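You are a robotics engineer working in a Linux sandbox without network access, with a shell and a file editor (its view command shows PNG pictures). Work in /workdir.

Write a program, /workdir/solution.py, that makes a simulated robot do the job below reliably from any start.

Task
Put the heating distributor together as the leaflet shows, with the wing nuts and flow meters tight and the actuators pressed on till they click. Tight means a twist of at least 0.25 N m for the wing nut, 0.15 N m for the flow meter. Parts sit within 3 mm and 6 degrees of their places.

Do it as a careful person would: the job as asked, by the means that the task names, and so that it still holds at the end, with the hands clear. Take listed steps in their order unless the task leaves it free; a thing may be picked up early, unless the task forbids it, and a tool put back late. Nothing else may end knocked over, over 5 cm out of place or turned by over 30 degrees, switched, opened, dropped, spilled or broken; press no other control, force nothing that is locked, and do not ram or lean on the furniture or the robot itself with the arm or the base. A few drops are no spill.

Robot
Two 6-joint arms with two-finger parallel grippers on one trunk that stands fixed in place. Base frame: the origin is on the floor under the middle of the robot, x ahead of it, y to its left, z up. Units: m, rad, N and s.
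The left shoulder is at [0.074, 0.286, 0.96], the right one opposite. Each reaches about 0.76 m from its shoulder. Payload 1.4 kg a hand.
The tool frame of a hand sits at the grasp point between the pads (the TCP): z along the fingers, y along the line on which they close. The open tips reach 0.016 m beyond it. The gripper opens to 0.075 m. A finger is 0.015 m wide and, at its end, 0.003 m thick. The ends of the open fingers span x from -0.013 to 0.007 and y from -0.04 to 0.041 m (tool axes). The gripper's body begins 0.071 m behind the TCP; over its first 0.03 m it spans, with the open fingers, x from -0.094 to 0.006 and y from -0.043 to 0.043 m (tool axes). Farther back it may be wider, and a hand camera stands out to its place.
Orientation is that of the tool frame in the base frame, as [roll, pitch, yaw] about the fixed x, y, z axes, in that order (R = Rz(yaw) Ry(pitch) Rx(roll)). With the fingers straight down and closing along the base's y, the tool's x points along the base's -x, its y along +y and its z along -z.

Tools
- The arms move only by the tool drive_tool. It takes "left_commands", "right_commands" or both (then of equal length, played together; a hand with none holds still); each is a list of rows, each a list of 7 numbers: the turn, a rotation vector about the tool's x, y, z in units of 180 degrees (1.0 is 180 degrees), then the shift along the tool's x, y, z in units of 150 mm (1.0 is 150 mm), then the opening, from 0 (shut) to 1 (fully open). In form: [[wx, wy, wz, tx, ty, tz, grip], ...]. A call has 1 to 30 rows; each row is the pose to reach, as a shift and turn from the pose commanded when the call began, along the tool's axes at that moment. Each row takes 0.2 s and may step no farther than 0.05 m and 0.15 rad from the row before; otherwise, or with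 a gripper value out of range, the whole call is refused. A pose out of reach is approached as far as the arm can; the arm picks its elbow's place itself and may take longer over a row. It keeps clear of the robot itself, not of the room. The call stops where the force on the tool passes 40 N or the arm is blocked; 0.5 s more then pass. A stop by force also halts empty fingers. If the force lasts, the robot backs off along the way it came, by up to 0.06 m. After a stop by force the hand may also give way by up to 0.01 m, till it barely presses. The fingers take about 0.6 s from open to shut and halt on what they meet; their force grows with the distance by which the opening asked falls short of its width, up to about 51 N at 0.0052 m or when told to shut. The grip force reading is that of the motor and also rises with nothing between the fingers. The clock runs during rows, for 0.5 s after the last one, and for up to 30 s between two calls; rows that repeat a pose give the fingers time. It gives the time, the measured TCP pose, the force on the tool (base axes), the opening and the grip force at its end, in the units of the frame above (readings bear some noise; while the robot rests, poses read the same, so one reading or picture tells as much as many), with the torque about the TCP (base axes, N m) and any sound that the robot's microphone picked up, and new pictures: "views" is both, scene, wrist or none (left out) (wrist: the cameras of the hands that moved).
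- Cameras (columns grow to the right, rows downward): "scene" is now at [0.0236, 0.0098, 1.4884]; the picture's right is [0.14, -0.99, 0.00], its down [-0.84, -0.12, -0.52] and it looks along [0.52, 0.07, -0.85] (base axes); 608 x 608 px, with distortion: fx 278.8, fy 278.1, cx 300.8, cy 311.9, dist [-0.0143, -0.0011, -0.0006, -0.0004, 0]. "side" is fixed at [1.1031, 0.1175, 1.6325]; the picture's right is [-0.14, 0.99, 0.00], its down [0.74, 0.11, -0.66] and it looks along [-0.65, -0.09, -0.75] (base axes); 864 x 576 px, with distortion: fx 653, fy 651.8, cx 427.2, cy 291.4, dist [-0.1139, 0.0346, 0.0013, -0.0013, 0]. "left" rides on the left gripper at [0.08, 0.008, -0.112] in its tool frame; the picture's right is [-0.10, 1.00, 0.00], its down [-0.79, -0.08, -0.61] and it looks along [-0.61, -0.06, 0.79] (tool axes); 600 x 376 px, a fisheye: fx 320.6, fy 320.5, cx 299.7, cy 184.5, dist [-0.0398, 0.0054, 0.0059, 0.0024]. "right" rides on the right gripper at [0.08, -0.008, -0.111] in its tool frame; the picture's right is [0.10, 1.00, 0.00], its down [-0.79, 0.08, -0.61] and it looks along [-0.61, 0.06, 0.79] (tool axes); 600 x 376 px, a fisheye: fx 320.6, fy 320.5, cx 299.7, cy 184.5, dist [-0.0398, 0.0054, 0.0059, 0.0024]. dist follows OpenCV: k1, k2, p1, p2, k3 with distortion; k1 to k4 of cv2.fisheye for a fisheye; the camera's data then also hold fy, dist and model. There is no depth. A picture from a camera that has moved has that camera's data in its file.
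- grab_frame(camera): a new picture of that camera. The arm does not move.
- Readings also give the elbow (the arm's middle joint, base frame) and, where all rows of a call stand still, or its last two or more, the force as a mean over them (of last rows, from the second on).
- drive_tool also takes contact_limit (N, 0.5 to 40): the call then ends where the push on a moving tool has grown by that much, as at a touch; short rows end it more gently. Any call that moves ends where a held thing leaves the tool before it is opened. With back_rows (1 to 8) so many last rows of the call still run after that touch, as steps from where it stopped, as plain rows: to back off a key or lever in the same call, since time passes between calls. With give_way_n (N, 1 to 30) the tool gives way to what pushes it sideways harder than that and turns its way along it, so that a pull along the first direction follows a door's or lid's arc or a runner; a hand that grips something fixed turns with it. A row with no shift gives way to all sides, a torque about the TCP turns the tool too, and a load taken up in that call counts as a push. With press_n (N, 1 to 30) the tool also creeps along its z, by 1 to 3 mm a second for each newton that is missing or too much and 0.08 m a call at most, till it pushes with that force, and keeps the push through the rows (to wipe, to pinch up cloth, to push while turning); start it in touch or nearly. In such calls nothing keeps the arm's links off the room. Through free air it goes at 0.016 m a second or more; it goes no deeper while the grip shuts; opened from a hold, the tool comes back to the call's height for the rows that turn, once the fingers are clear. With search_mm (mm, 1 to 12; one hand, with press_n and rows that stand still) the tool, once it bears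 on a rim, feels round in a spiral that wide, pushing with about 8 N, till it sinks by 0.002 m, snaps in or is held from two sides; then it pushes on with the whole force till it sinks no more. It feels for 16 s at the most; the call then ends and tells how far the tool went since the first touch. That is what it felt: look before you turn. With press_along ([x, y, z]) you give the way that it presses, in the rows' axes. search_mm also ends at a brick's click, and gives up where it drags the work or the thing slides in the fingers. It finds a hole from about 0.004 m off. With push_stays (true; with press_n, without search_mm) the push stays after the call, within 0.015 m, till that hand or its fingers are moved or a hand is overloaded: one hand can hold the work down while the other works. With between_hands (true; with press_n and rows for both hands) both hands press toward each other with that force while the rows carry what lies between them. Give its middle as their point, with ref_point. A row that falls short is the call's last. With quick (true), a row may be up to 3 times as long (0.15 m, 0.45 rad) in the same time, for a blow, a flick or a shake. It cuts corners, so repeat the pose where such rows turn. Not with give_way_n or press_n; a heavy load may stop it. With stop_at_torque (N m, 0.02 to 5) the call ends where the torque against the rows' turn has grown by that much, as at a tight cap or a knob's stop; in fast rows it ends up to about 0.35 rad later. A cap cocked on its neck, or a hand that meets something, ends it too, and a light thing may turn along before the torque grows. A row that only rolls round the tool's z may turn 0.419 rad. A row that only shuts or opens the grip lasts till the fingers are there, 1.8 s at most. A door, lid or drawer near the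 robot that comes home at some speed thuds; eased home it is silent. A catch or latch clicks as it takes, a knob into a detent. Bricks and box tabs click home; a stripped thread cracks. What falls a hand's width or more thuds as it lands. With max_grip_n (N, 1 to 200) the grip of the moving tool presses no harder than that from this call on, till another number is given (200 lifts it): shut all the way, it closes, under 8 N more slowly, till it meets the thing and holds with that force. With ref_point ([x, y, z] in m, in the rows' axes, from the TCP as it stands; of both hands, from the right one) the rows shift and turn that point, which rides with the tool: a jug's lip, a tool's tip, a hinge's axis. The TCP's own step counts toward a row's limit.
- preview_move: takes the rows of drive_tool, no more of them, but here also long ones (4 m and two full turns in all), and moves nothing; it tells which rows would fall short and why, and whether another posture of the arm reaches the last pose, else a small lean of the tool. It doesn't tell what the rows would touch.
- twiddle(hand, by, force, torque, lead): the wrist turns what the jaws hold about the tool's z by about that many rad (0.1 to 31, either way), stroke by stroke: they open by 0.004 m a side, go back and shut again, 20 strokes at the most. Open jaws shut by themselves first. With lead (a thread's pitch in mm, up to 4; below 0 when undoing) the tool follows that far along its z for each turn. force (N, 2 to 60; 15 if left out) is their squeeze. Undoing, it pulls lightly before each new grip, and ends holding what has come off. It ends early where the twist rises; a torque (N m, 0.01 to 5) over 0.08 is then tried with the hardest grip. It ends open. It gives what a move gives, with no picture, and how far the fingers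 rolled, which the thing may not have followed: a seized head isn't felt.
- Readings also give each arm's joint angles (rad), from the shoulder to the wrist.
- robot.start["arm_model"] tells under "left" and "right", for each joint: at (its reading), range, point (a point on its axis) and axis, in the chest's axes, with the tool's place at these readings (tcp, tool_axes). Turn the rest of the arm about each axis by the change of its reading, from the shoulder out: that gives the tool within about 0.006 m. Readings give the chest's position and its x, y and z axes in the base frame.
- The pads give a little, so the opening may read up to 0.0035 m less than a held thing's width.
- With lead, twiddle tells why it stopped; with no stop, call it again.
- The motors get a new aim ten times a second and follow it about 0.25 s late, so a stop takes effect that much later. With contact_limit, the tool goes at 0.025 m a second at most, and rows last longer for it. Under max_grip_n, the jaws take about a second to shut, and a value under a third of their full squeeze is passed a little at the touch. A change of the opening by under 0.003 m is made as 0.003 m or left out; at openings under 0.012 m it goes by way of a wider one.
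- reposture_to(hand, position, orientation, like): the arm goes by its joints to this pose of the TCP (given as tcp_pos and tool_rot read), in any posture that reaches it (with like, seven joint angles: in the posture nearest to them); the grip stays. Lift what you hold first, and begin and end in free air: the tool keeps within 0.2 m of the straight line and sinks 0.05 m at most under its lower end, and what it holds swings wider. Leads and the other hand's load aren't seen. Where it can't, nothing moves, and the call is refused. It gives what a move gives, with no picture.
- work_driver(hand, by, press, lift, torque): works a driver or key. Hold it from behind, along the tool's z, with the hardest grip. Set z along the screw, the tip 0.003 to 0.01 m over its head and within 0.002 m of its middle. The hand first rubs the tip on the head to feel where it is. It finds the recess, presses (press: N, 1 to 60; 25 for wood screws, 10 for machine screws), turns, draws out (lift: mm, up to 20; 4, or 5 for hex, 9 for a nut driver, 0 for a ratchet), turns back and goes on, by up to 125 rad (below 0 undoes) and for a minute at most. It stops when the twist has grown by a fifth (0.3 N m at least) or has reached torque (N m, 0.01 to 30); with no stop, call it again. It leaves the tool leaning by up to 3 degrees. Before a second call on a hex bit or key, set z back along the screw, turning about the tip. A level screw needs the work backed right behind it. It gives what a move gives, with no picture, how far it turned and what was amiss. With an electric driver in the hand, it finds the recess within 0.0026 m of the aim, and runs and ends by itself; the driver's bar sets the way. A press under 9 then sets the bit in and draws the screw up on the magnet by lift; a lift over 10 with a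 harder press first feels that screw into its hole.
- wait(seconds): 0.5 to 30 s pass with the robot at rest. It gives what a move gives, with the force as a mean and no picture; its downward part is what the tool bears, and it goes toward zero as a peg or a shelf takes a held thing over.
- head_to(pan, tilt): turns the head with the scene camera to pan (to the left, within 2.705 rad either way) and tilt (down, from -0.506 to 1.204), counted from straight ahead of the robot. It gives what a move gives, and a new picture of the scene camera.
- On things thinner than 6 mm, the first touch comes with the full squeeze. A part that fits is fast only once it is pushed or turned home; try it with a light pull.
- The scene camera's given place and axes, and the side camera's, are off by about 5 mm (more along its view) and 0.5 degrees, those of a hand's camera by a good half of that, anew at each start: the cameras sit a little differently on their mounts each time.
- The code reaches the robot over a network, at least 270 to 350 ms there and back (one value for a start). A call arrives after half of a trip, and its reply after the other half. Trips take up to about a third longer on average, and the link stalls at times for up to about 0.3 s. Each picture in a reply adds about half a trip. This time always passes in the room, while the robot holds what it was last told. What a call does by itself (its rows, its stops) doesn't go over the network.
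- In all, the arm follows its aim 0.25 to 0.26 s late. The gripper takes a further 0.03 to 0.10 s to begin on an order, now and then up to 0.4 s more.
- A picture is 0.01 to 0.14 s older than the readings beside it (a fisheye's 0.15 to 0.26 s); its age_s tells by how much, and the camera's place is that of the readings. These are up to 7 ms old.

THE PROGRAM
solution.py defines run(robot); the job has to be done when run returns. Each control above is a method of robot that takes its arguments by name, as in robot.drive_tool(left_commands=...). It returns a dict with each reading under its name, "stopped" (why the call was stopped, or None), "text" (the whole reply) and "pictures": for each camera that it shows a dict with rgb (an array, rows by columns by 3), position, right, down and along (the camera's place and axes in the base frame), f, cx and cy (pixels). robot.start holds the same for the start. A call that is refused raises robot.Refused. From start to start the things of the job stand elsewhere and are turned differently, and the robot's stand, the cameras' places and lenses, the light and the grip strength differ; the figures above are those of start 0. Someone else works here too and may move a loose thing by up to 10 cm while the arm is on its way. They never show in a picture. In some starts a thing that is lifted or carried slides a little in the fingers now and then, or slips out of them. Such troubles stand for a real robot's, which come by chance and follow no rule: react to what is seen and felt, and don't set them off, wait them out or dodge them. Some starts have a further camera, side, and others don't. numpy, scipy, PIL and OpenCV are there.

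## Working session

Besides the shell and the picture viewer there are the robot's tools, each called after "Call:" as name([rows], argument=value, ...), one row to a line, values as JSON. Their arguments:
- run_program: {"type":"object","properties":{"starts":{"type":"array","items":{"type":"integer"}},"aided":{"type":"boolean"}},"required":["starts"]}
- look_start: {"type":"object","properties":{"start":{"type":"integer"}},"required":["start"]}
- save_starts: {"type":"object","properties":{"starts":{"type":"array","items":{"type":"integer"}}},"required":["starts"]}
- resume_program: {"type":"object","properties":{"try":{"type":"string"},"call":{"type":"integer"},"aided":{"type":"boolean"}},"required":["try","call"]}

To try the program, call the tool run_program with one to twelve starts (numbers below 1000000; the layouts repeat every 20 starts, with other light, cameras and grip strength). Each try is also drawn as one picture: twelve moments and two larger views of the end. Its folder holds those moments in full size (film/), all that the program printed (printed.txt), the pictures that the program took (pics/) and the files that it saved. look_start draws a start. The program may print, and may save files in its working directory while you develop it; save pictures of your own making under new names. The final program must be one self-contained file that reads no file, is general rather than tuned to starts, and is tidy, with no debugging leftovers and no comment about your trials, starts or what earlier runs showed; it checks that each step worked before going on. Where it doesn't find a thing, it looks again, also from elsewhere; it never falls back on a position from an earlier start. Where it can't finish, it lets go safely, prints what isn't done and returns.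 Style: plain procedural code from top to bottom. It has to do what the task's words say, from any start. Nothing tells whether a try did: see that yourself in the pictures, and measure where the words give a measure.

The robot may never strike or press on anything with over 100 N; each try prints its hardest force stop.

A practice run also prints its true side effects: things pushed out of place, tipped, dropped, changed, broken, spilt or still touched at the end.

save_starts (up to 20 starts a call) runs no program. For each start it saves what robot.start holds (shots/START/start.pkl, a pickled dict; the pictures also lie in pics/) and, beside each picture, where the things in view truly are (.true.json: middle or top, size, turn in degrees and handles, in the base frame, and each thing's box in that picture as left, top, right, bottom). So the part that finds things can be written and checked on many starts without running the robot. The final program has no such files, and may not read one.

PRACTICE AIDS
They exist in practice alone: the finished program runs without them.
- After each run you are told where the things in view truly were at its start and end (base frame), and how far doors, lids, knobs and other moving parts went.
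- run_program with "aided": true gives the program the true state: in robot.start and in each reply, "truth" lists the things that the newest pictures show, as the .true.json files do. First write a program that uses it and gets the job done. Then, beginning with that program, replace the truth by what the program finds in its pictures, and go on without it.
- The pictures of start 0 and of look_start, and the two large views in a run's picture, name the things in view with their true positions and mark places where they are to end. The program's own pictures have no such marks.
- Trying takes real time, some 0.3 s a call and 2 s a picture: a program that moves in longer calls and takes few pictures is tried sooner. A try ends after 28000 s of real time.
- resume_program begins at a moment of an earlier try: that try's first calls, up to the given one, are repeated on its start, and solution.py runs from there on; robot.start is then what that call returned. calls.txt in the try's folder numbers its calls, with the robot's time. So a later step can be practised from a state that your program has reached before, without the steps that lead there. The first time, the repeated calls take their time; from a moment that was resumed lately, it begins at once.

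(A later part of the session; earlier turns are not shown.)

```bash
cd /workdir && cat src/p2_shapes.py src/p3_vision.py
```

```text
# ---------------------------------------------------------------- shapes, as sets of convex solids (given in mm)

WOOD, STEEL, BRASS, RED, BLUE, WHITE, GREY, BEECH, GLASS, HAND = range(10)
ALONG_X = spin(1, np.pi / 2)


def solid(corners, stuff, pitch=3.0):
    """A convex solid, with samples (point, direction, both face normals) every `pitch` mm of its edges."""
    corners = np.array(corners, float) / 1000
    hull, samples = ConvexHull(corners), []
    for i, (triangle, neighbours) in enumerate(zip(hull.simplices, hull.neighbors)):
        for k, j in enumerate(neighbours):
            a, b = corners[np.delete(triangle, k)]
            normals, length = hull.equations[[i, j], :3], np.linalg.norm(b - a)
            if pitch and j > i and normals[0] @ normals[1] < 0.99999 and length > 0.0008:
                count = max(1, round(1000 * length / pitch))
                samples += [np.r_[a + (b - a) * (n + 0.5) / count, (b - a) / length, normals.ravel()]
                            for n in range(count)]
    distinct = np.unique(hull.equations.round(5) + 0.0, axis=0, return_index=True)[1]
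    return SimpleNamespace(planes=hull.equations[distinct], edges=np.reshape(samples, (-1, 12)),
                           triangles=corners[hull.simplices], stuff=stuff)


def box(xs, ys, zs, stuff, pitch=3.0):
    return solid(list(itertools.product(xs, ys, zs)), stuff, pitch)


def rod(rings, stuff, at=(0, 0, 0), turn=np.eye(3), sides=20, pitch=2.0):
    """A body of revolution through rings of (radius, height)."""
    grow = 1 if sides < 10 else 2 / (1 + np.cos(np.pi / sides))
    corners = [spin(2, 2 * np.pi * k / sides) @ (grow * r, 0, z) for r, z in rings for k in range(sides)]
    return solid(apply(pose(at, turn), corners), stuff, pitch)


def shape(solids):
    triangles = np.vstack([s.triangles for s in solids])
    low, high = triangles.min((0, 1)), triangles.max((0, 1))
    return SimpleNamespace(planes=np.vstack([s.planes for s in solids]), triangles=triangles,
                           first=np.cumsum([0] + [len(s.planes) for s in solids[:-1]]),
                           stuff=np.array([s.stuff for s in solids]), edges=np.vstack([s.edges for s in solids]),
                           edge_stuff=np.repeat([s.stuff for s in solids], [len(s.edges) for s in solids]),
                           low=low, high=high, corners=np.array(list(itertools.product(*zip(low, high)))))


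def skin(form, pitch):
    """Points about `pitch` apart all over a shape."""
    points = [form.triangles.reshape(-1, 3)]
    for corners in form.triangles:
        n = int(np.linalg.norm(corners - corners[[1, 2, 0]], axis=1).max() / pitch) + 1
        points.append(np.array([(i, j, n - i - j) for i in range(n + 1) for j in range(n + 1 - i)]) / n @ corners)
    points = np.vstack(points)
    return points[np.unique((points / pitch).round(), axis=0, return_index=True)[1]]


def stand_shape():
    """Origin on the table under the middle; FLOW lies at +y and the valve ends go to -x."""
    solids = [box((-135, 135), (-98, 98), (0, 18), WOOD),
              box((-88.1, 88.1), (18.9, 91.1), (18, 18.3), RED), box((-88.1, 88.1), (-91.1, -18.9), (18, 18.3), BLUE)]
    for side in (-1, 1):
        across = (side * 95, side * 115)
        solids += [box(across, (-75, 75), (18, 50), STEEL, 6), box(across, (-93, 93), (18, 21), STEEL, 0),
                   rod([(3.9, 50), (3.9, 105), (3, 106)], STEEL, (side * 105, 0, 0), sides=12, pitch=3)]
        solids += [box(across, (y - 2, y + 2), (50, 70), STEEL, 0) for y in (-75, -35, 35, 75)]
    return shape(solids)


def bar_shape(colour):
    """Origin in the middle of the tube, bosses up, valve end at -x."""
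    section = [(y * a, z * b) for y, z in ((16.9, 12), (15.5, 15.5), (12, 16.9)) for a in (-1, 1) for b in (-1, 1)]
    solids = [solid([(x, y, z) for x in (-119, 119) for y, z in section], STEEL, 6),
              rod([(21, 119), (21, 130)], BRASS, turn=ALONG_X, sides=8), box((130, 138), (-7.3, 7.3), (-7.3, 7.3), BRASS),
              rod([(21, -130), (21, -119)], BRASS, turn=ALONG_X, sides=8),
              rod([(13.9, -168), (13.9, -130)], STEEL, turn=ALONG_X, sides=14, pitch=4),
              box((-172, -127.3), (-5.3, 5.3), (23.8, 33.8), colour)]
    solids += [box((-90, 90), (side * 16.9, side * 17.1), (-5.2, 5.2), colour, 5) for side in (-1, 1)]
    for x in (-50, 0, 50):
        r = 13 if colour == RED else 13.9
        solids += [rod([(10, -41), (10, -16.9)], BRASS, (x, 0, 0), sides=10, pitch=4),
                   rod([(r, 16.9), (r, 27.3), (r - 0.7, 28)], BRASS, (x, 0, 0))]
    return shape(solids)


def strap_shape():
    """Origin on the table under the hole, length along y."""
    hole = [(4.9 * np.cos(a), 4.9 * np.sin(a)) for a in np.linspace(0, 2 * np.pi, 13)]
    rim = [(11, 0), (11, 6), (11, 77), (0, 77), (-11, 77), (-11, 6), (-11, 0)]
    rim += [(-x, -y) for x, y in rim[1:]]
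    plate = [solid([(x, y, z) for x, y in hole[k:k + 2] + rim[k:k + 2] for z in (12, 15)], STEEL) for k in range(12)]
    return shape(plate + [box((-11, 11), (side * 74, side * 77), (0, 12), STEEL) for side in (-1, 1)])


def nut_shape():
    """Like the other small parts: origin in the middle of the underside, axis along z. Wings along x."""
    outline = [(7, 2.3), (17.3, 7.8), (20.7, 16.5), (17.7, 21.2), (12, 20.2), (6, 9.5)]
    wings = [solid([(side * x, y, z) for x, z in outline for y in (-2.1, 2.1)], STEEL, 1.2) for side in (-1, 1)]
    return shape([rod([(8.2, 0), (8.2, 9.2)], STEEL, pitch=1.5)] + wings)


def meter_shape():
    return shape([rod([(5.9, 0), (6.8, 1), (6.8, 11)], BRASS, sides=14), rod([(11.6, 11), (11.6, 16)], BRASS, sides=12),
                  rod([(11.5, 16), (13, 17.5), (13, 32.5), (11.5, 34)], RED),
                  rod([(7.2, 34), (7.2, 62), (5.2, 64)], GLASS, sides=14)])


def actuator_shape():
    return shape([rod([(18, 0), (18, 14.7)], GREY, sides=24),
                  rod([(18, 14.7), (20, 17.2), (20, 45.6), (16.4, 50)], WHITE, sides=24),
                  rod([(7.4, 50), (7.4, 52.5)], BLUE, sides=14)])


@functools.lru_cache(None)
def finger_shape(width):
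    """Both fingers in the tool frame at an opening in mm."""
    tip = [(5.9, 0, 16), (5.9, 3, 16), (-7.5, 0, 14.5), (-7.5, 2, 14.5)]
    knee = [(7, 0, -11), (-25.9, 0, -11), (6.1, 7.6, -11), (-25.9, 4, -11)]
    root = [(7, 4, -50), (7.1, 22.5, -50), (-54, 0, -50), (-54, 20, -50)]
    return shape([solid([(x, side * (width / 2 + y), z) for x, y, z in corners], HAND, pitch)
                  for side in (-1, 1) for corners, pitch in ((tip + knee, 1.5), (knee + root, 3))])


@functools.lru_cache(None)
def palm_shape(width):
    """Finger carriers, body and camera in the tool frame."""
    reach = max(43, width / 2 + 30)
    return shape([box((-95, 8), (-reach, reach), (-71, -52), HAND, 0), box((-94, 8), (-44, 44), (-101, -71), HAND, 0)])


CAMERA = shape([solid([(x, y, z) for x, z in ((69.7, -120), (90.3, -104), (85.6, -140.5), (106, -124.6)) for y in (-21, 21)],
                      HAND, 0), box((-15, 72), (-15, 15), (-134, -114), HAND, 0)])
SHAPES = {'stand': stand_shape(), 'red bar': bar_shape(RED), 'blue bar': bar_shape(BLUE), 'strap': strap_shape(),
          'nut': nut_shape(), 'meter': meter_shape(), 'actuator': actuator_shape(),
          'holder': shape([box((-92, 92), (-28, 28), (0, 22), BEECH)]),
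          'rest': shape([box((-115, 115), (-72, 72), (0, 8), BEECH)]
                        + [box((side * 95, side * 115), (-72, 72), (0, 37), BEECH) for side in (-1, 1)]),
          'leaflet': shape([solid([(x, y, z) for x in (-215, 215) for y, z in ((0, 0), (175, 255), (195, 255), (195, 0))], WHITE, 10)])}
TRUNK = shape([box((-80, 145), (-445, 445), (815, 875), HAND, 0), box((-70, 70), (-70, 70), (0, 1500), HAND, 0)])


class Thing:
    """Something on the table. `seen`: from how far a hand last saw it. `place`: its pose on the stand, once there."""
    place, seen = None, 1.0


def add_thing(kind, where):
    thing = Thing()
    thing.kind, thing.pose, thing.shape = kind, where, SHAPES[kind]
    S.things.append(thing)
    return thing


def things_of(*kinds):
    return [thing for thing in S.things if thing.kind in kinds]


def centre_of(form, where):
    return apply(where, (form.low + form.high) / 2)


def middle(thing):
    return centre_of(thing.shape, thing.pose)


# ---------------------------------------------------------------- pictures

# Mean and spread of log(R/G), log(B/G) and log(G) for each stuff, counted from the table's wood.
TINT = np.array([[0, 0, -.05], [-.15, .23, -.25], [.07, -.35, -.3], [.9, .28, -.85], [-.64, .76, -.45], [-.14, .215, .57],
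                 [-.18, .26, .05], [.11, -.07, -.1], [-.09, .19, .12], [-.14, .22, -.6]], np.float32)
SPREAD = np.array([[.04, .055, .3], [.045, .055, .35], [.08, .1, .5], [.22, .12, .5], [.15, .15, .4], [.04, .05, .2],
                   [.04, .05, .27], [.04, .055, .35], [.08, .06, .25], [.045, .055, .35]], np.float32)


def look(camera):
    """A new picture, with the camera's corrected pose."""
    picture = S.robot.grab_frame(camera=camera)['pictures'][camera]
    left, _, right = np.linalg.svd(np.array([picture['right'], picture['down'], picture['along']]).T)
    view = SimpleNamespace(camera=camera, rgb=picture['rgb'], lens=picture, screens=[], match=None,
                           pose=pose(picture['position'], left @ right))
    view.linear = cv2.GaussianBlur((view.rgb.astype(np.float32) / 255) ** 2.2, (0, 0), 0.6)
    if camera in HANDS:
        arm, width = S.arm[camera], round(1000 * opening(camera))
        view.joints = readings(camera) - BACKLASH * arm.side
        view.mount = inverse(as_read(camera, readings(camera))) @ view.pose
        view.tool = tool_pose(camera)
        view.pose = view.tool @ arm.mount @ view.mount
        view.screens = [(finger_shape(width), view.tool), (palm_shape(width), view.tool)]
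    else:
        view.pose = S.head @ view.pose
    return view


def project(view, local):
    """Pixels of points in the camera's frame."""
    lens, k = view.lens, view.lens['dist']
    if lens['model'] == 'fisheye':
        off = np.hypot(local[..., 0], local[..., 1]) + 1e-12
        angle = np.arctan2(off, local[..., 2])
        flat = local[..., :2] * (angle * np.polyval([k[3], k[2], k[1], k[0], 1], angle ** 2) / off)[..., None]
    else:
        a, b = local[..., 0] / local[..., 2], local[..., 1] / local[..., 2]
        r = a * a + b * b
        scale = np.polyval([k[4], k[1], k[0], 1], r)
        flat = np.stack([a * scale + 2 * k[2] * a * b + k[3] * (r + 2 * a * a),
                         b * scale + k[2] * (r + 2 * b * b) + 2 * k[3] * a * b], -1)
    return flat * [lens['f'], lens['fy']] + [lens['cx'], lens['cy']]


def pixels(view, points):
    return project(view, apply(inverse(view.pose), points))


def in_frame(view, points, border=5):
    local = apply(inverse(view.pose), points)
    at = project(view, local)
    return (unit(local)[..., 2] > 0.3) & np.all((at > border) & (at < np.array(view.rgb.shape[1::-1]) - border), -1)


def rays(view, at):
    """Directions in the base frame through pixels."""
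    lens, at = view.lens, np.array(at, float)
    matrix = np.array([[lens['f'], 0, lens['cx']], [0, lens['fy'], lens['cy']], [0, 0, 1]])
    undistort = cv2.fisheye.undistortPoints if lens['model'] == 'fisheye' else cv2.undistortPoints
    flat = undistort(at.reshape(-1, 1, 2), matrix, np.array(lens['dist'], float)).reshape(at.shape)
    return unit(np.concatenate([flat, np.ones_like(flat[..., :1])], -1)) @ view.pose[:3, :3].T


def on_plane(view, at, height):
    ray = rays(view, at)
    return view.pose[:3, 3] + ray * ((height - view.pose[2, 3]) / np.minimum(ray[..., 2:], -1e-3))


def cast(scene, origin, directions):
    """Distance to and stuff of what rays hit first among (shape, pose) pairs; wood where they hit nothing."""
    nearest, stuff = np.full(len(directions), np.inf), np.full(len(directions), WOOD)
    for form, where in scene:
        start, along = apply(inverse(where), origin), directions @ where[:3, :3] + 1e-12
        ends = np.sort([(form.low - start) / along, (form.high - start) / along], axis=0)
        near = np.nonzero(ends[0].max(1) <= ends[1].min(1))[0]
        slope = along[near] @ form.planes[:, :3].T + 1e-15
        meet = -(form.planes[:, :3] @ start + form.planes[:, 3]) / slope
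        enter = np.maximum.reduceat(np.where(slope < 0, meet, -np.inf), form.first, axis=1)
        leave = np.minimum.reduceat(np.where(slope > 0, meet, np.inf), form.first, axis=1)
        enter[(enter > leave) | (enter < 0)] = np.inf
        hit = enter.min(1) < nearest[near]
        nearest[near[hit]], stuff[near[hit]] = enter.min(1)[hit], form.stuff[enter.argmin(1)[hit]]
    return nearest, stuff


def tints(rgb):
    level = np.log(rgb + 10.0)
    return np.stack([level[..., 0] - level[..., 1], level[..., 2] - level[..., 1], level[..., 1]], -1)


# ---------------------------------------------------------------- fitting a shape's outline to a picture

def outline(view, form, where, others):
    """Visible edge samples between two stuffs: the samples, stuff inside and outside, and the way outwards."""
    edges = form.edges
    sight = edges[:, :3] - apply(inverse(where), view.pose[:3, 3])
    rim = ((sight * edges[:, 6:9]).sum(1) < 0) != ((sight * edges[:, 9:]).sum(1) < 0)
    rim &= in_frame(view, apply(where, edges[:, :3]))
    edges, sight, own = edges[rim], sight[rim], form.edge_stuff[rim]
    distance = np.linalg.norm(sight, axis=1)
    out = unit(np.cross(sight, edges[:, 3:6]))
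    out *= np.sign((out * (edges[:, 6:9] + edges[:, 9:])).sum(1) + 1e-9)[:, None]
    probes = np.vstack([unit(sight) + out * k / view.lens['f'] for k in (-0.05, -1.5, 1.5)])
    depth, stuff = cast([(form, where)] + others, view.pose[:3, 3], unit(probes) @ where[:3, :3].T)
    depth, stuff = depth.reshape(3, -1), stuff.reshape(3, -1)
    seen = (depth[0] > distance - 0.002) & (depth[2] > distance - 0.004)
    seen &= (stuff[0] == own) & (stuff[1] == own) & (stuff[2] != own)
    return edges[seen], own[seen], stuff[2, seen], out[seen]


def find_edges(view, form, where, others, reach):
    """For each outline sample: how the pose moves it, how far off the picture's edge is, and how clear it is."""
    edges, inner, outer, out = outline(view, form, where, others)
    if not len(edges):
        return np.zeros((0, 6)), np.zeros(0), np.zeros(0)
    relative = inverse(view.pose) @ where
    local = apply(relative, edges[:, :3])
    at = project(view, local)
    flow = np.stack([(project(view, local + 1e-5 * relative[:3, k]) - at) / 1e-5 for k in range(3)], -1)
    along = unit(np.einsum('nij,nj->ni', flow, edges[:, 3:6]))
    normal = along[:, ::-1] * [1, -1]
    normal *= np.sign(np.einsum('ni,nij,nj->n', normal, flow, out))[:, None]
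    pull = np.einsum('ni,nij->nj', normal, flow)
    steps = np.arange(-reach - 2, reach + 2.1, 0.5)
    line = at[:, None] + steps[:, None] * normal[:, None]
    profile = np.mean([cv2.remap(view.linear, (line + k * along[:, None]).astype(np.float32), None, cv2.INTER_LINEAR,
                                 borderMode=cv2.BORDER_REPLICATE) for k in (-1, 0, 1)], axis=0)
    shown = 255 * profile ** (1 / 2.2)
    tint, contrast = tints(shown), TINT[inner] - TINT[outer]
    weight = contrast / (SPREAD[inner] ** 2 + SPREAD[outer] ** 2)
    likeness = np.einsum('nsk,nk->ns', tint[:, :-8] - tint[:, 8:], weight / (weight * contrast).sum(1)[:, None])
    slope = np.linalg.norm(profile[:, 5:-3] - profile[:, 3:-5], axis=2)
    sharp = np.linalg.norm(shown[:, 5:-3] - shown[:, 3:-5], axis=2)
    peak = (slope[:, 1:-1] >= slope[:, :-2]) & (slope[:, 1:-1] > slope[:, 2:])
    clear = (np.clip((likeness - 0.15) / 0.4, 0, 1) * sharp / (sharp + 8))[:, 1:-1] * peak
    rows, best = np.arange(len(edges)), (clear * np.exp(-0.5 * (steps[5:-5] / reach) ** 2)).argmax(1)
    a, b, c = (slope[rows, best + k] for k in range(3))
    off = steps[5:-5][best] + 0.5 * np.clip(0.5 * (a - c) / np.minimum(a - 2 * b + c, -1e-6), -1, 1)
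    return np.hstack([pull, np.cross(edges[:, :3], pull)]), off, clear[rows, best]


def fit(sightings, guess, doubt, reaches=(10, 7, 5, 3, 2, 2)):
    """Refine a pose. A sighting is (view, shape, shape's pose relative to the fitted one, things in the way).

    `doubt` is the spread of the guess along and about its own axes. Gives the pose, the share and number of
    outline samples that agree, and the information matrix.
    """
    where, prior = guess, np.diag(1 / np.square(doubt))
    for reach in reaches:
        parts = []
        for view, form, relative, others in sightings:
            motion, off, clear = find_edges(view, form, where @ relative, others, reach)
            pull = motion[:, :3] @ relative[:3, :3].T
            turn = motion[:, 3:] @ relative[:3, :3].T + np.cross(relative[:3, 3], pull)
            parts.append(np.column_stack([pull, turn, off, clear]))
        parts = np.vstack(parts)
        motion, off, clear = parts[:, :6], parts[:, 6], parts[:, 7]
        step, strayed = np.zeros(6), to_vector(inverse(guess) @ where)
        for scale in np.geomspace(reach, max(0.5, reach / 5), 6):
            weight = clear / (1 + ((off - motion @ step) / scale) ** 2) ** 2 / max(1, reach / 3) ** 2
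            information = motion.T @ (motion * weight[:, None]) + prior
            step = np.linalg.solve(information, motion.T @ (weight * off) - prior @ strayed)
        where = where @ from_vector(step)
    hits = ((np.abs(off - motion @ step) < 1) & (clear > 0.2)).sum()
    return SimpleNamespace(pose=where, share=hits / max(1, len(off)), hits=hits, information=information)


def scene_around(view, *left_out):
    """What may hide a thing or lie behind it in a view."""
    return view.screens + [(thing.shape, thing.pose) for thing in S.things if thing not in left_out]


def fit_thing(view, thing, doubt, reaches=(10, 7, 5, 3, 2, 2), guess=None):
    sighting = (view, thing.shape, np.eye(4), scene_around(view, thing))
    return fit([sighting], thing.pose if guess is None else guess, doubt, reaches)


def find_rim(view, where, radius, reach):
    """Where the rim round a pose's z axis is seen, as a shift along its x and y within `reach`, and how clearly."""
    angles = np.linspace(0, 2 * np.pi, 36, endpoint=False)
    circle = np.column_stack([np.cos(angles), np.sin(angles), 0 * angles])
    shifts = np.stack(np.meshgrid(*[np.arange(-r, r + 1e-6, 0.0002) for r in reach], [0]), -1).reshape(-1, 1, 3)
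    shown = np.log(view.linear + 0.003)
    inner, outer = [cv2.remap(shown, pixels(view, apply(where, shifts + circle * (radius + side))).astype(np.float32), None,
                              cv2.INTER_LINEAR) for side in (-0.0006, 0.0006)]
    step = (outer - inner).mean(2)
    step = np.abs(ndimage.uniform_filter1d(step, 3, axis=1, mode='wrap'))
    clear = (step / (step + 0.3)).mean(1)
    return shifts[clear.argmax(), 0], clear.max()
```

```bash
cd /workdir && cat src/p6_carry.py src/p7_skills.py src/p8_screw.py src/p9_job.py exp.py
```

```text
# ---------------------------------------------------------------- picking and placing

TIPS = np.array([[0.0059, 0, 0.016], [-0.0075, 0, 0.0145]])
GRIP_FORCE = {'red bar': 200, 'blue bar': 200, 'strap': 200, 'nut': 30, 'meter': 40, 'actuator': 40}


def lying(kind, centre, azimuth):
    """Pose of a small part on its side, with its top towards an azimuth."""
    rotation, size = spin(2, azimuth) @ ON_SIDE, SHAPES[kind].high
    return pose(np.r_[centre[:2], TABLE + size[1]] - rotation[:, 2] * size[2] / 2, rotation)


def levelled(where):
    return pose(np.r_[where[:2, 3], TABLE], spin(2, heading(where[:3, 0])))


def tip_grasp(point, rotation, width, cost, frame=np.eye(3)):
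    """A grasp with the fingertips' lowest corner at a point; `frame` is the thing's rotation as it lies."""
    corner = min(TIPS, key=lambda tip: (rotation @ tip)[2])
    return SimpleNamespace(tool=pose(rotation=frame.T) @ pose(point - rotation @ corner, rotation), width=width, cost=cost)


@functools.lru_cache(None)
def grasps(kind):
    """Ways to hold a thing: the tool's pose in the thing's frame, the width between the pads, and a cost."""
    found = []
    for tilt, turn in itertools.product(np.radians(np.arange(-45, 61, 5)), (0, np.pi)):
        if 'bar' in kind:
            found.append(tip_grasp(np.array([-0.012, 0, -0.01]), pointing(turn, tilt), 0.034, abs(tilt)))
            for skew in (-0.25, 0, 0.25):
                rotation = pointing(turn + np.pi / 2 + skew, tilt)
                point = Z * 0.0185 + 0.003 * np.sign(tilt + 0.1) * spin(2, turn + np.pi / 2 + skew)[0:3, 0]
                found.append(tip_grasp(point, rotation, 0.027, 3.5 + 2 * abs(tilt) + 3 * abs(skew)))
        elif kind == 'strap':
            rotation = pointing(turn + np.pi / 2, tilt)
            for along in (-0.045, 0, 0.045):
                point = np.array([0, along + 0.008 * rotation[1, 2], 0.004])
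                found.append(tip_grasp(point, rotation, 0.022, 0.5 * abs(tilt) + 30 * abs(along)))
        else:
            along, depth, width = {'nut': (0.016, 0.007, 0.041), 'meter': (0.027, 0.0115, 0.026),
                                   'actuator': (0.033, 0.01, 0.04)}[kind]
            found.append(tip_grasp(np.array([along, 0, -depth]), pointing(turn, tilt), width, 0, ON_SIDE))
            length = SHAPES[kind].high[2]
            if tilt >= 0:
                point = np.array([length / 2, 0, -0.006]) + 0.003 * pointing(turn + np.pi / 2, tilt)[:, 2] * [1, 1, 0]
                found.append(tip_grasp(point, pointing(turn + np.pi / 2, tilt), length, 1.5, ON_SIDE))
    return [grasp for grasp in found if spare(SHAPES[kind], apply(grasp.tool, hand_points(clear_width(grasp))[0]),
                                              hand_points(clear_width(grasp))[1]) > -0.0015]


def clear_width(grasp):
    return min(0.075, grasp.width + 0.018)


def width_round(thing, tool):
    """The opening that fits round a thing which lies askew between the fingers."""
    points = apply(inverse(tool) @ thing.pose, load_points(thing.kind))
    between = (points[:, 0] < 0.012) & (points[:, 0] > 0.7 * points[:, 2] - 0.025) & (points[:, 2] < 0.021)
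    return 2 * np.abs(points[between, 1]).max(initial=0) + 0.012


def resting(kind, centre, azimuth):
    """Pose of a thing laid down on the table."""
    if kind in SMALL:
        return lying(kind, centre, azimuth)
    return pose(np.r_[centre[:2], TABLE - SHAPES[kind].low[2]], spin(2, azimuth))


def room_for(hand, grasp, thing, where, width):
    """Spare room for the arm that takes or leaves a thing at a pose."""
    tool = where @ grasp.tool
    least = 1.0
    for stage in (tool, backed(tool, 0.018), backed(tool, 0.035), lifted(tool, 0.018), lifted(tool, 0.035)):
        points, room = arm_points(hand, solve_many(hand, stage), width)
        if (points[:, 2] - room).min() < TABLE - 0.001:
            return -1.0
        least = min(least, gap(points, room, [thing], 0.008, 0))
        if least < 0:
            break
    return least


def plan_carry(thing, goals):
    """The first step of the cheapest way to bring a thing to one of the goals, laying it down between grasps."""
    stops = [resting(thing.kind, spot, azimuth) for spot in free_spots(thing)
             for azimuth in np.arange(0, 2 * np.pi, np.pi / 6)]
    skews = np.array([0] if 'bar' in thing.kind else [0, 0.25, -0.25, 0.5, -0.5, 0.7, -0.7])
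    starts = [turned_about(thing.pose, middle(thing), skew) for skew in skews]
    poses, ends = np.array(starts + goals + stops), slice(len(starts), len(starts) + len(goals))
    ways = list(itertools.product(HANDS, grasps(thing.kind)))
    cost = np.empty((len(poses), len(ways)))
    for k, (hand, grasp) in enumerate(ways):
        tools = poses @ grasp.tool
        margin = np.minimum(slack(hand, solve_many(hand, tools)), slack(hand, solve_many(hand, lifted(tools, 0.035))))
        cost[:, k] = np.where(margin > 0.08, 2 + grasp.cost / 2 + np.maximum(0, 0.4 - margin) / 0.3, np.inf)
        lowest = apply(grasp.tool, hand_points(0.05)[0]) @ poses[-1, 2, :3] + poses[-1, 2, 3] - hand_points(0.05)[1]
        cost[ends.stop:, k] += np.inf if lowest.min() < TABLE - 0.001 else 0
        cost[1:ends.start, k] += np.inf if thing.kind == 'nut' and grasp.width > 0.03 else 0
        cost[ends, k] += 20 * np.maximum(0, np.arccos(np.clip(-tools[ends, 2, 2], -1, 1)) - 0.9)
    checked, fits = set(), {}
    for _ in range(3000):
        total, steps = np.r_[3 * np.abs(skews), np.full(len(poses) - len(skews), np.inf)], []
        for _ in range(3):
            taken = total[:, None] + cost
            source = taken.argmin(0)
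            laid = taken[source, range(len(ways))] + cost
            way = laid.argmin(1)
            total = laid[range(len(poses)), way]
            steps.append((total[ends].copy(), source, way))
            total[:ends.stop] = np.inf
        last = min(range(3), key=lambda n: steps[n][0].min())
        if not np.isfinite(steps[last][0].min()):
            return None
        at, used = ends.start + steps[last][0].argmin(), []
        for _, source, way in steps[last::-1]:
            used += [(at, way[at]), (source[way[at]], way[at])]
            at = source[way[at]]
        if checked.issuperset(used):
            hand, grasp = ways[used[-1][1]]
            return SimpleNamespace(hand=hand, grasp=grasp, skew=skews[at], goal=poses[used[-2][0]], steps=last + 1,
                                   cost=steps[last][0].min())
        for at, k in set(used) - checked:
            checked.add((at, k))
            if at >= ends.stop and at not in fits:
                fits[at] = lies_free(thing, poses[at])
                cost[at] += 0 if fits[at] else np.inf
            if np.isfinite(cost[at, k]):
                hand, grasp = ways[k]
                width = grasp.width + 0.005 if ends.start <= at < ends.stop else clear_width(grasp)
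                if 0 < at < ends.start:
                    width = width_round(thing, poses[at] @ grasp.tool)
                room = room_for(hand, grasp, thing, poses[at], width) if width <= 0.075 else -1
                cost[at, k] += np.inf if room < 0 else 6 * (1 - room / 0.008) ** 2
    return None


def locate_stand(view):
    """Refit the stand together with the bars that lie in it."""
    stand = things_of('stand')[0]
    members = [(stand, np.eye(4))] + [(bar, bar.place) for bar in things_of('red bar', 'blue bar') if bar.place is not None]
    sightings = [(view, thing.shape, relative, scene_around(view, thing)) for thing, relative in members]
    found = fit(sightings, levelled(stand.pose), (0.006, 0.006, 0.004, 0.015, 0.015, 0.03))
    say('stand', round(found.share, 2), found.hits, err(stand.pose, found.pose), mm(np.sqrt(np.diag(np.linalg.inv(found.information)))))
    stand.pose = found.pose
    for thing in S.things:
        if thing.place is not None:
            thing.pose = stand.pose @ thing.place
    return found


def locate_load(view):
    """Refit what the hand holds."""
    arm = S.arm[view.camera]
    thing = arm.load
    doubt = (0.001, 0.0006, 0.001, 0.01, 0.03, 0.01)
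    found = fit([(view, thing.shape, arm.hold, view.screens)], view.tool, doubt, (8, 5, 3, 2, 2))
    say('load', round(found.share, 2), found.hits, err(np.eye(4), inverse(view.tool) @ found.pose), mm(np.sqrt(np.diag(np.linalg.inv(found.information)))))
    thing.pose = found.pose @ arm.hold
    if thing.kind == 'strap':
        step, clear = find_rim(view, thing.pose @ pose(0.015 * Z), 0.0047, (0.001, 0.006))
        say('rim', mm(step), round(float(clear), 2))
        thing.pose = thing.pose @ pose(step * (clear > 0.38))
    arm.hold = inverse(view.tool) @ thing.pose
    return found


def pick(plan, thing):
    hand, grasp, arm = plan.hand, plan.grasp, S.arm[plan.hand]

    def goal():
        return turned_about(thing.pose, middle(thing), plan.skew) @ grasp.tool

    width = min(0.075, width_round(thing, goal())) if plan.skew else clear_width(grasp)
    travel(hand, solve_many(hand, backed(goal(), 0.04)), width=width)
    for distance, within in ((0.018, 0.002), (0, 0.001)):
        view = look(hand)
        planned = goal()
        there = track(view, thing)
        snap(view, 'locate')
        if not there or apart(planned, goal())[0] > 0.012 or apart(planned, goal())[1] > 0.2:
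            thing.seen = thing.seen if there else 1.0
            raise Setback('the %s is not where it was' % thing.kind)
        shift(hand, backed(goal(), distance), 0.006)
        settle(hand, backed(goal(), distance), 0.01 * Z, goal()[:3, 2], within, (0.0025 if distance == 0 else 0.006, 0.04))
    say('at grasp', err(goal(), tool_pose(hand)))
    lies = goal() @ inverse(grasp.tool)
    if thing.kind in ('nut', 'meter'):
        shift(hand, lifted(goal(), -0.004), 0.002, free=False, push=2)
        lowest = apply(tool_pose(hand), hand_points(width)[0])[:, 2].min()
        say('touch', err(goal(), tool_pose(hand)), 'table', mm(lowest - TABLE), 'seen', mm(lies[2, 3] - thing.shape.high[1] - TABLE), force(hand))
        view = look(hand)
        track(view, thing)
        lies = goal() @ inverse(grasp.tool)
        say('seen', mm(lies[2, 3] - thing.shape.high[1] - TABLE), near(thing))
    arm.hold = inverse(tool_pose(hand)) @ lies
    set_jaws(hand, 0, GRIP_FORCE[thing.kind])
    say('closed', opening(hand), S.reply[hand + '_grasp_force'], force(hand))
    if abs(opening(hand) - grasp.width) > 0.005:
        set_jaws(hand, width)
        raise Setback('the fingers missed the ' + thing.kind)
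    arm.hold = pose((0, -(arm.hold @ grasp.tool)[1, 3], 0)) @ arm.hold
    arm.load, arm.weight = thing, BAR_WEIGHT * ('bar' in thing.kind)
    shift(hand, lifted(tool_pose(hand), 0.035), 0.006)
    view = look(hand)
    locate_load(view)
    snap(view, 'held')


def release(hand, clearance=0.012):
    arm = S.arm[hand]
    thing, arm.weight = arm.load, 0
    thing.pose = tool_pose(hand) @ arm.hold
    set_jaws(hand, 0, GRIP_FORCE[thing.kind])
    set_jaws(hand, opening(hand) + clearance)
    arm.load = None
    shift(hand, backed(tool_pose(hand), 0.035), 0.008)


def lay(hand, where):
    arm = S.arm[hand]
    thing, tool = arm.load, where @ inverse(arm.hold)
    travel(hand, solve_many(hand, lifted(tool, 0.03)))
    shift(hand, lifted(tool, -0.003), 0.004, free=False)
    release(hand)
    thing.pose = where
    thing.seen = thing.seen if track(look(hand), thing) else 1.0


def hover(hand, entry, tip, within, slop=0.03, clearance=0.005):
    """Hold the load's leading point just over its entry pose on the stand, on the arc that the shoulder takes.

    Gives where on the entry's level that arc arrives.
    """
    arm, stand = S.arm[hand], things_of('stand')[0]
    for attempt in range(5):
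        view = look(hand)
        locate_load(view)
        locate_stand(view)
        snap(view, 'hover')
        point = apply(arm.hold, tip)
        way = unit(jacobian(hand, joints(hand), apply(stand.pose @ entry, tip))[:3, 1])
        goal = pose(-way * clearance) @ stand.pose @ entry @ inverse(arm.hold)
        before = apply(tool_pose(hand), point)
        say('hover', err(tool_pose(hand) @ arm.hold, goal @ arm.hold), near(arm.load))
        settle(hand, goal, point, way, within, (0.0025, slop))
        if np.linalg.norm(apply(tool_pose(hand), point) - before) < 0.0012:
            break
    now, target = apply(tool_pose(hand), point), apply(stand.pose @ entry, tip)
    return now + way * (target[2] - now[2]) / way[2] - target


def height_over(hand, where, tip):
    """How far the load's leading point is above its place in a pose on the stand."""
    return apply(tool_pose(hand) @ S.arm[hand].hold, tip)[2] - apply(things_of('stand')[0].pose @ where, tip)[2]


def nod(hand, rise, push=0.0):
    """Raise or lower the hand by the shoulder alone, so that the other joints stay as they are."""
    q, shoulder = joints(hand), np.eye(6)[1]
    turn = rise / jacobian(hand, q, forward(hand, q)[:3, 3])[2, 1]
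    follow(hand, [q + shoulder * turn * k / 4 for k in range(1, 5)], free=False, push=push * shoulder)


def lower(hand, depth, force):
    """Nod down by `depth`, leaning on whatever is in the way with up to `force`. Returns whether the hand got there."""
    goal = tool_pose(hand)[2, 3] - depth
    for push in np.arange(0, force + 0.1, 2):
        nod(hand, goal - tool_pose(hand)[2, 3], push)
        say('  lower', push, mm(tool_pose(hand)[2, 3] - goal), S.reply[hand + '_ft_force'])
        if tool_pose(hand)[2, 3] < goal + 0.002:
            return True
    return False




# ---------------------------------------------------------------- screwing

TURNING_GRIPS = {'nut': [(0.004, 0.052)], 'meter': [(0.019, 0.035), (0.04, 0.024)], 'actuator': [(0.038, 0.049)]}


def grip_at(base, azimuth, tilt, height):
    """Tool pose for an upright part; with a negative tilt the camera is on top."""
    rotation = pointing(azimuth + np.pi * (tilt < 0), tilt)
    point = base + Z * height + 0.011 * rotation[:, 2] * [1, 1, 0] + 0.006 * np.cos(tilt) * rotation[:, 0] * [1, 1, 0] * (tilt >= 0)
    return tip_grasp(point, rotation, 0, 0).tool


def plan_stroke(thing, bases):
    """The widest sweep round an upright part that is free at all of its heights."""
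    best, step = None, np.radians(6)
    for hand, tilt, (height, width) in itertools.product(HANDS, np.radians([0, 15, 25, 35, 42, 50, 57, 65, -25, -40, -55]),
                                                         TURNING_GRIPS[thing.kind]):
        azimuths = bearing(hand, bases[0]) + step * np.arange(-25, 26)
        qs = solve_many(hand, np.array([[grip_at(base, azimuth, tilt, height) for base in bases] for azimuth in azimuths]))
        free, run = slack(hand, qs).min(1) > 0.12, 0
        for k, azimuth in enumerate(azimuths):
            if best and min(free.sum() * step, np.pi) - 0.3 * abs(tilt) - 10 * height < best.score:
                break
            run = run + 1 if free[k] and all(arm_gap(hand, q, width, [thing]) > 0.001 for q in qs[k]) else 0
            sweep = min((run - 1) * step, np.pi)
            if run > 1 and (best is None or sweep - 0.3 * abs(tilt) - 10 * height > best.score):
                best = SimpleNamespace(hand=hand, tilt=tilt, height=height, width=width, first=azimuth, sweep=sweep,
                                       score=sweep - 0.3 * abs(tilt) - 10 * height)
    return best
# ---------------------------------------------------------------- the job

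# For each kind, in the leaflet's order: its seats on the stand, how far above them it enters, its leading point,
# and into how many equal turns its symmetry is split.
SEATS = {'red bar': ([(0, 0.055, 0.067)], 0.02, 0, 1), 'blue bar': ([(0, -0.055, 0.067)], 0.02, 0, 1),
         'strap': ([(x, 0, 0.0735) for x in (-0.105, 0.105)], 0.0205, 0.012, 2),
         'nut': ([(x, 0, 0.0895) for x in (-0.105, 0.105)], 0.0165, 0, 24),
         'meter': ([(x, 0.055, 0.084) for x in (-0.05, 0, 0.05)], 0.011, 0, 24),
         'actuator': ([(x, -0.055, 0.084) for x in (-0.05, 0, 0.05)], 0.011, 0, 24)}
HOPS = np.array([(0, 0, 0), (0, 1.5, 0), (0, -1.5, 0), (1.5, 0, 0), (-1.5, 0, 0), (0, 3, 0), (0, -3, 0)]) / 1000


def open_seats(kind):
    """For each seat not yet taken, the poses that a part may have in it."""
    seats, _, _, count = SEATS[kind]
    taken = [thing.place[:3, 3] for thing in things_of(kind) if thing.place is not None]
    return [[pose(seat, spin(2, 2 * np.pi * k / count)) for k in range(count)]
            for seat in seats if all(np.linalg.norm(other[:2] - seat[:2]) > 0.02 for other in taken)]


def fetch(kind):
    """Take up the part of a kind that is easiest to fit. Gives the hand and the seat."""
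    stand, loose = things_of('stand')[0], [thing for thing in things_of(kind) if thing.place is None]
    for _ in range(4):
        for thing in loose:
            if thing.seen == 1 and not inspect(thing):
                find_again(thing)
        goals = [stand.pose @ lifted(seat, SEATS[kind][1] * (kind in SMALL)) for seats in open_seats(kind) for seat in seats]
        plans = [(plan_carry(thing, goals), thing) for thing in loose]
        plan, thing = min(plans, key=lambda pair: pair[0].cost if pair[0] else np.inf)
        if plan is None:
            raise Setback('there is no way to take the ' + kind)
        say('plan', kind, plan.hand, plan.steps, plan.skew, plan.grasp.width, deg(np.arccos(-(plan.goal @ plan.grasp.tool)[2, 2])), 'cam', (plan.goal @ plan.grasp.tool)[2, 0] > 0, plan.goal[:3, 3], round(plan.cost, 1))
        pick(plan, thing)
        if plan.steps == 1:
            return plan.hand, lifted(inverse(stand.pose) @ plan.goal, -SEATS[kind][1] * (kind in SMALL))
        lay(plan.hand, plan.goal)
        loose = [thing]
    raise Setback('the %s does not come to hand' % kind)


def enter(hand, seat):
    """Bring the load over its seat and feel it in."""
    thing, stand = S.arm[hand].load, things_of('stand')[0]
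    entry, tip = lifted(seat, SEATS[thing.kind][1]), Z * SEATS[thing.kind][2]
    travel(hand, solve_many(hand, lifted(stand.pose @ entry, 0.018) @ inverse(S.arm[hand].hold)))
    for hop in HOPS:
        hover(hand, pose(hop) @ entry, tip, 0.001 if thing.kind in BARS else 0.0005)
        inside = lower(hand, height_over(hand, entry, tip) + 0.008, 8 if thing.kind in BARS else 2)
        check(hand, thing, 'down')
        if inside:
            return
        nod(hand, 0.005 - height_over(hand, entry, tip))
    raise Setback('the %s does not go into its seat' % thing.kind)


def set_down(hand, seat):
    thing, tip = S.arm[hand].load, Z * SEATS[S.arm[hand].load.kind][2]
    shift(hand, lifted(tool_pose(hand), -height_over(hand, seat, tip) - 0.002), 0.004, free=False)
    lower(hand, height_over(hand, seat, tip) + 0.002, 6 if thing.kind in BARS else 0)
    release(hand)
    thing.place = seat
    view = look(hand)
    locate_stand(view)
    snap(view, 'placed')
    say('placed', near(thing))


def recover():
    """After a setback: put down what is still held, and take the hands out of the way."""
    for hand in HANDS:
        arm = S.arm[hand]
        if arm.load is None and arm.width < 0.003:
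            shift(hand, lifted(tool_pose(hand), 0.03))


def fit_part(kind):
    for _ in range(6):
        try:
            hand, seat = fetch(kind)
            if kind in SMALL:
                return experiment(hand, seat)
            enter(hand, seat)
            set_down(hand, seat)
            return
        except Setback as trouble:
            say('SETBACK', trouble)
            if any(arm.load for arm in S.arm.values()):
                raise
            recover()
    raise Setback('the %s could not be fitted' % kind)


def experiment(h,seat):
    th=S.arm[h].load; st=things_of('stand')[0]; entry=lifted(seat,SEATS[th.kind][1]); tip=np.zeros(3)
    travel(h, solve_many(h, lifted(st.pose @ entry, 0.018) @ inverse(S.arm[h].hold)))
    S.cur=h,seat; checkpoint('over')
    say('LAND',mm(hover(h,entry,tip,.0004))); lower(h,height_over(h,entry,tip)+.006,2); check(h,th,'down'); checkpoint('down')
def main():
    if not RESUME: get_bearings(); checkpoint('cal')
    for kind in ('red bar','blue bar','strap'):
        while open_seats(kind): fit_part(kind)
        checkpoint(kind.split()[0])
    fit_part('nut')
```

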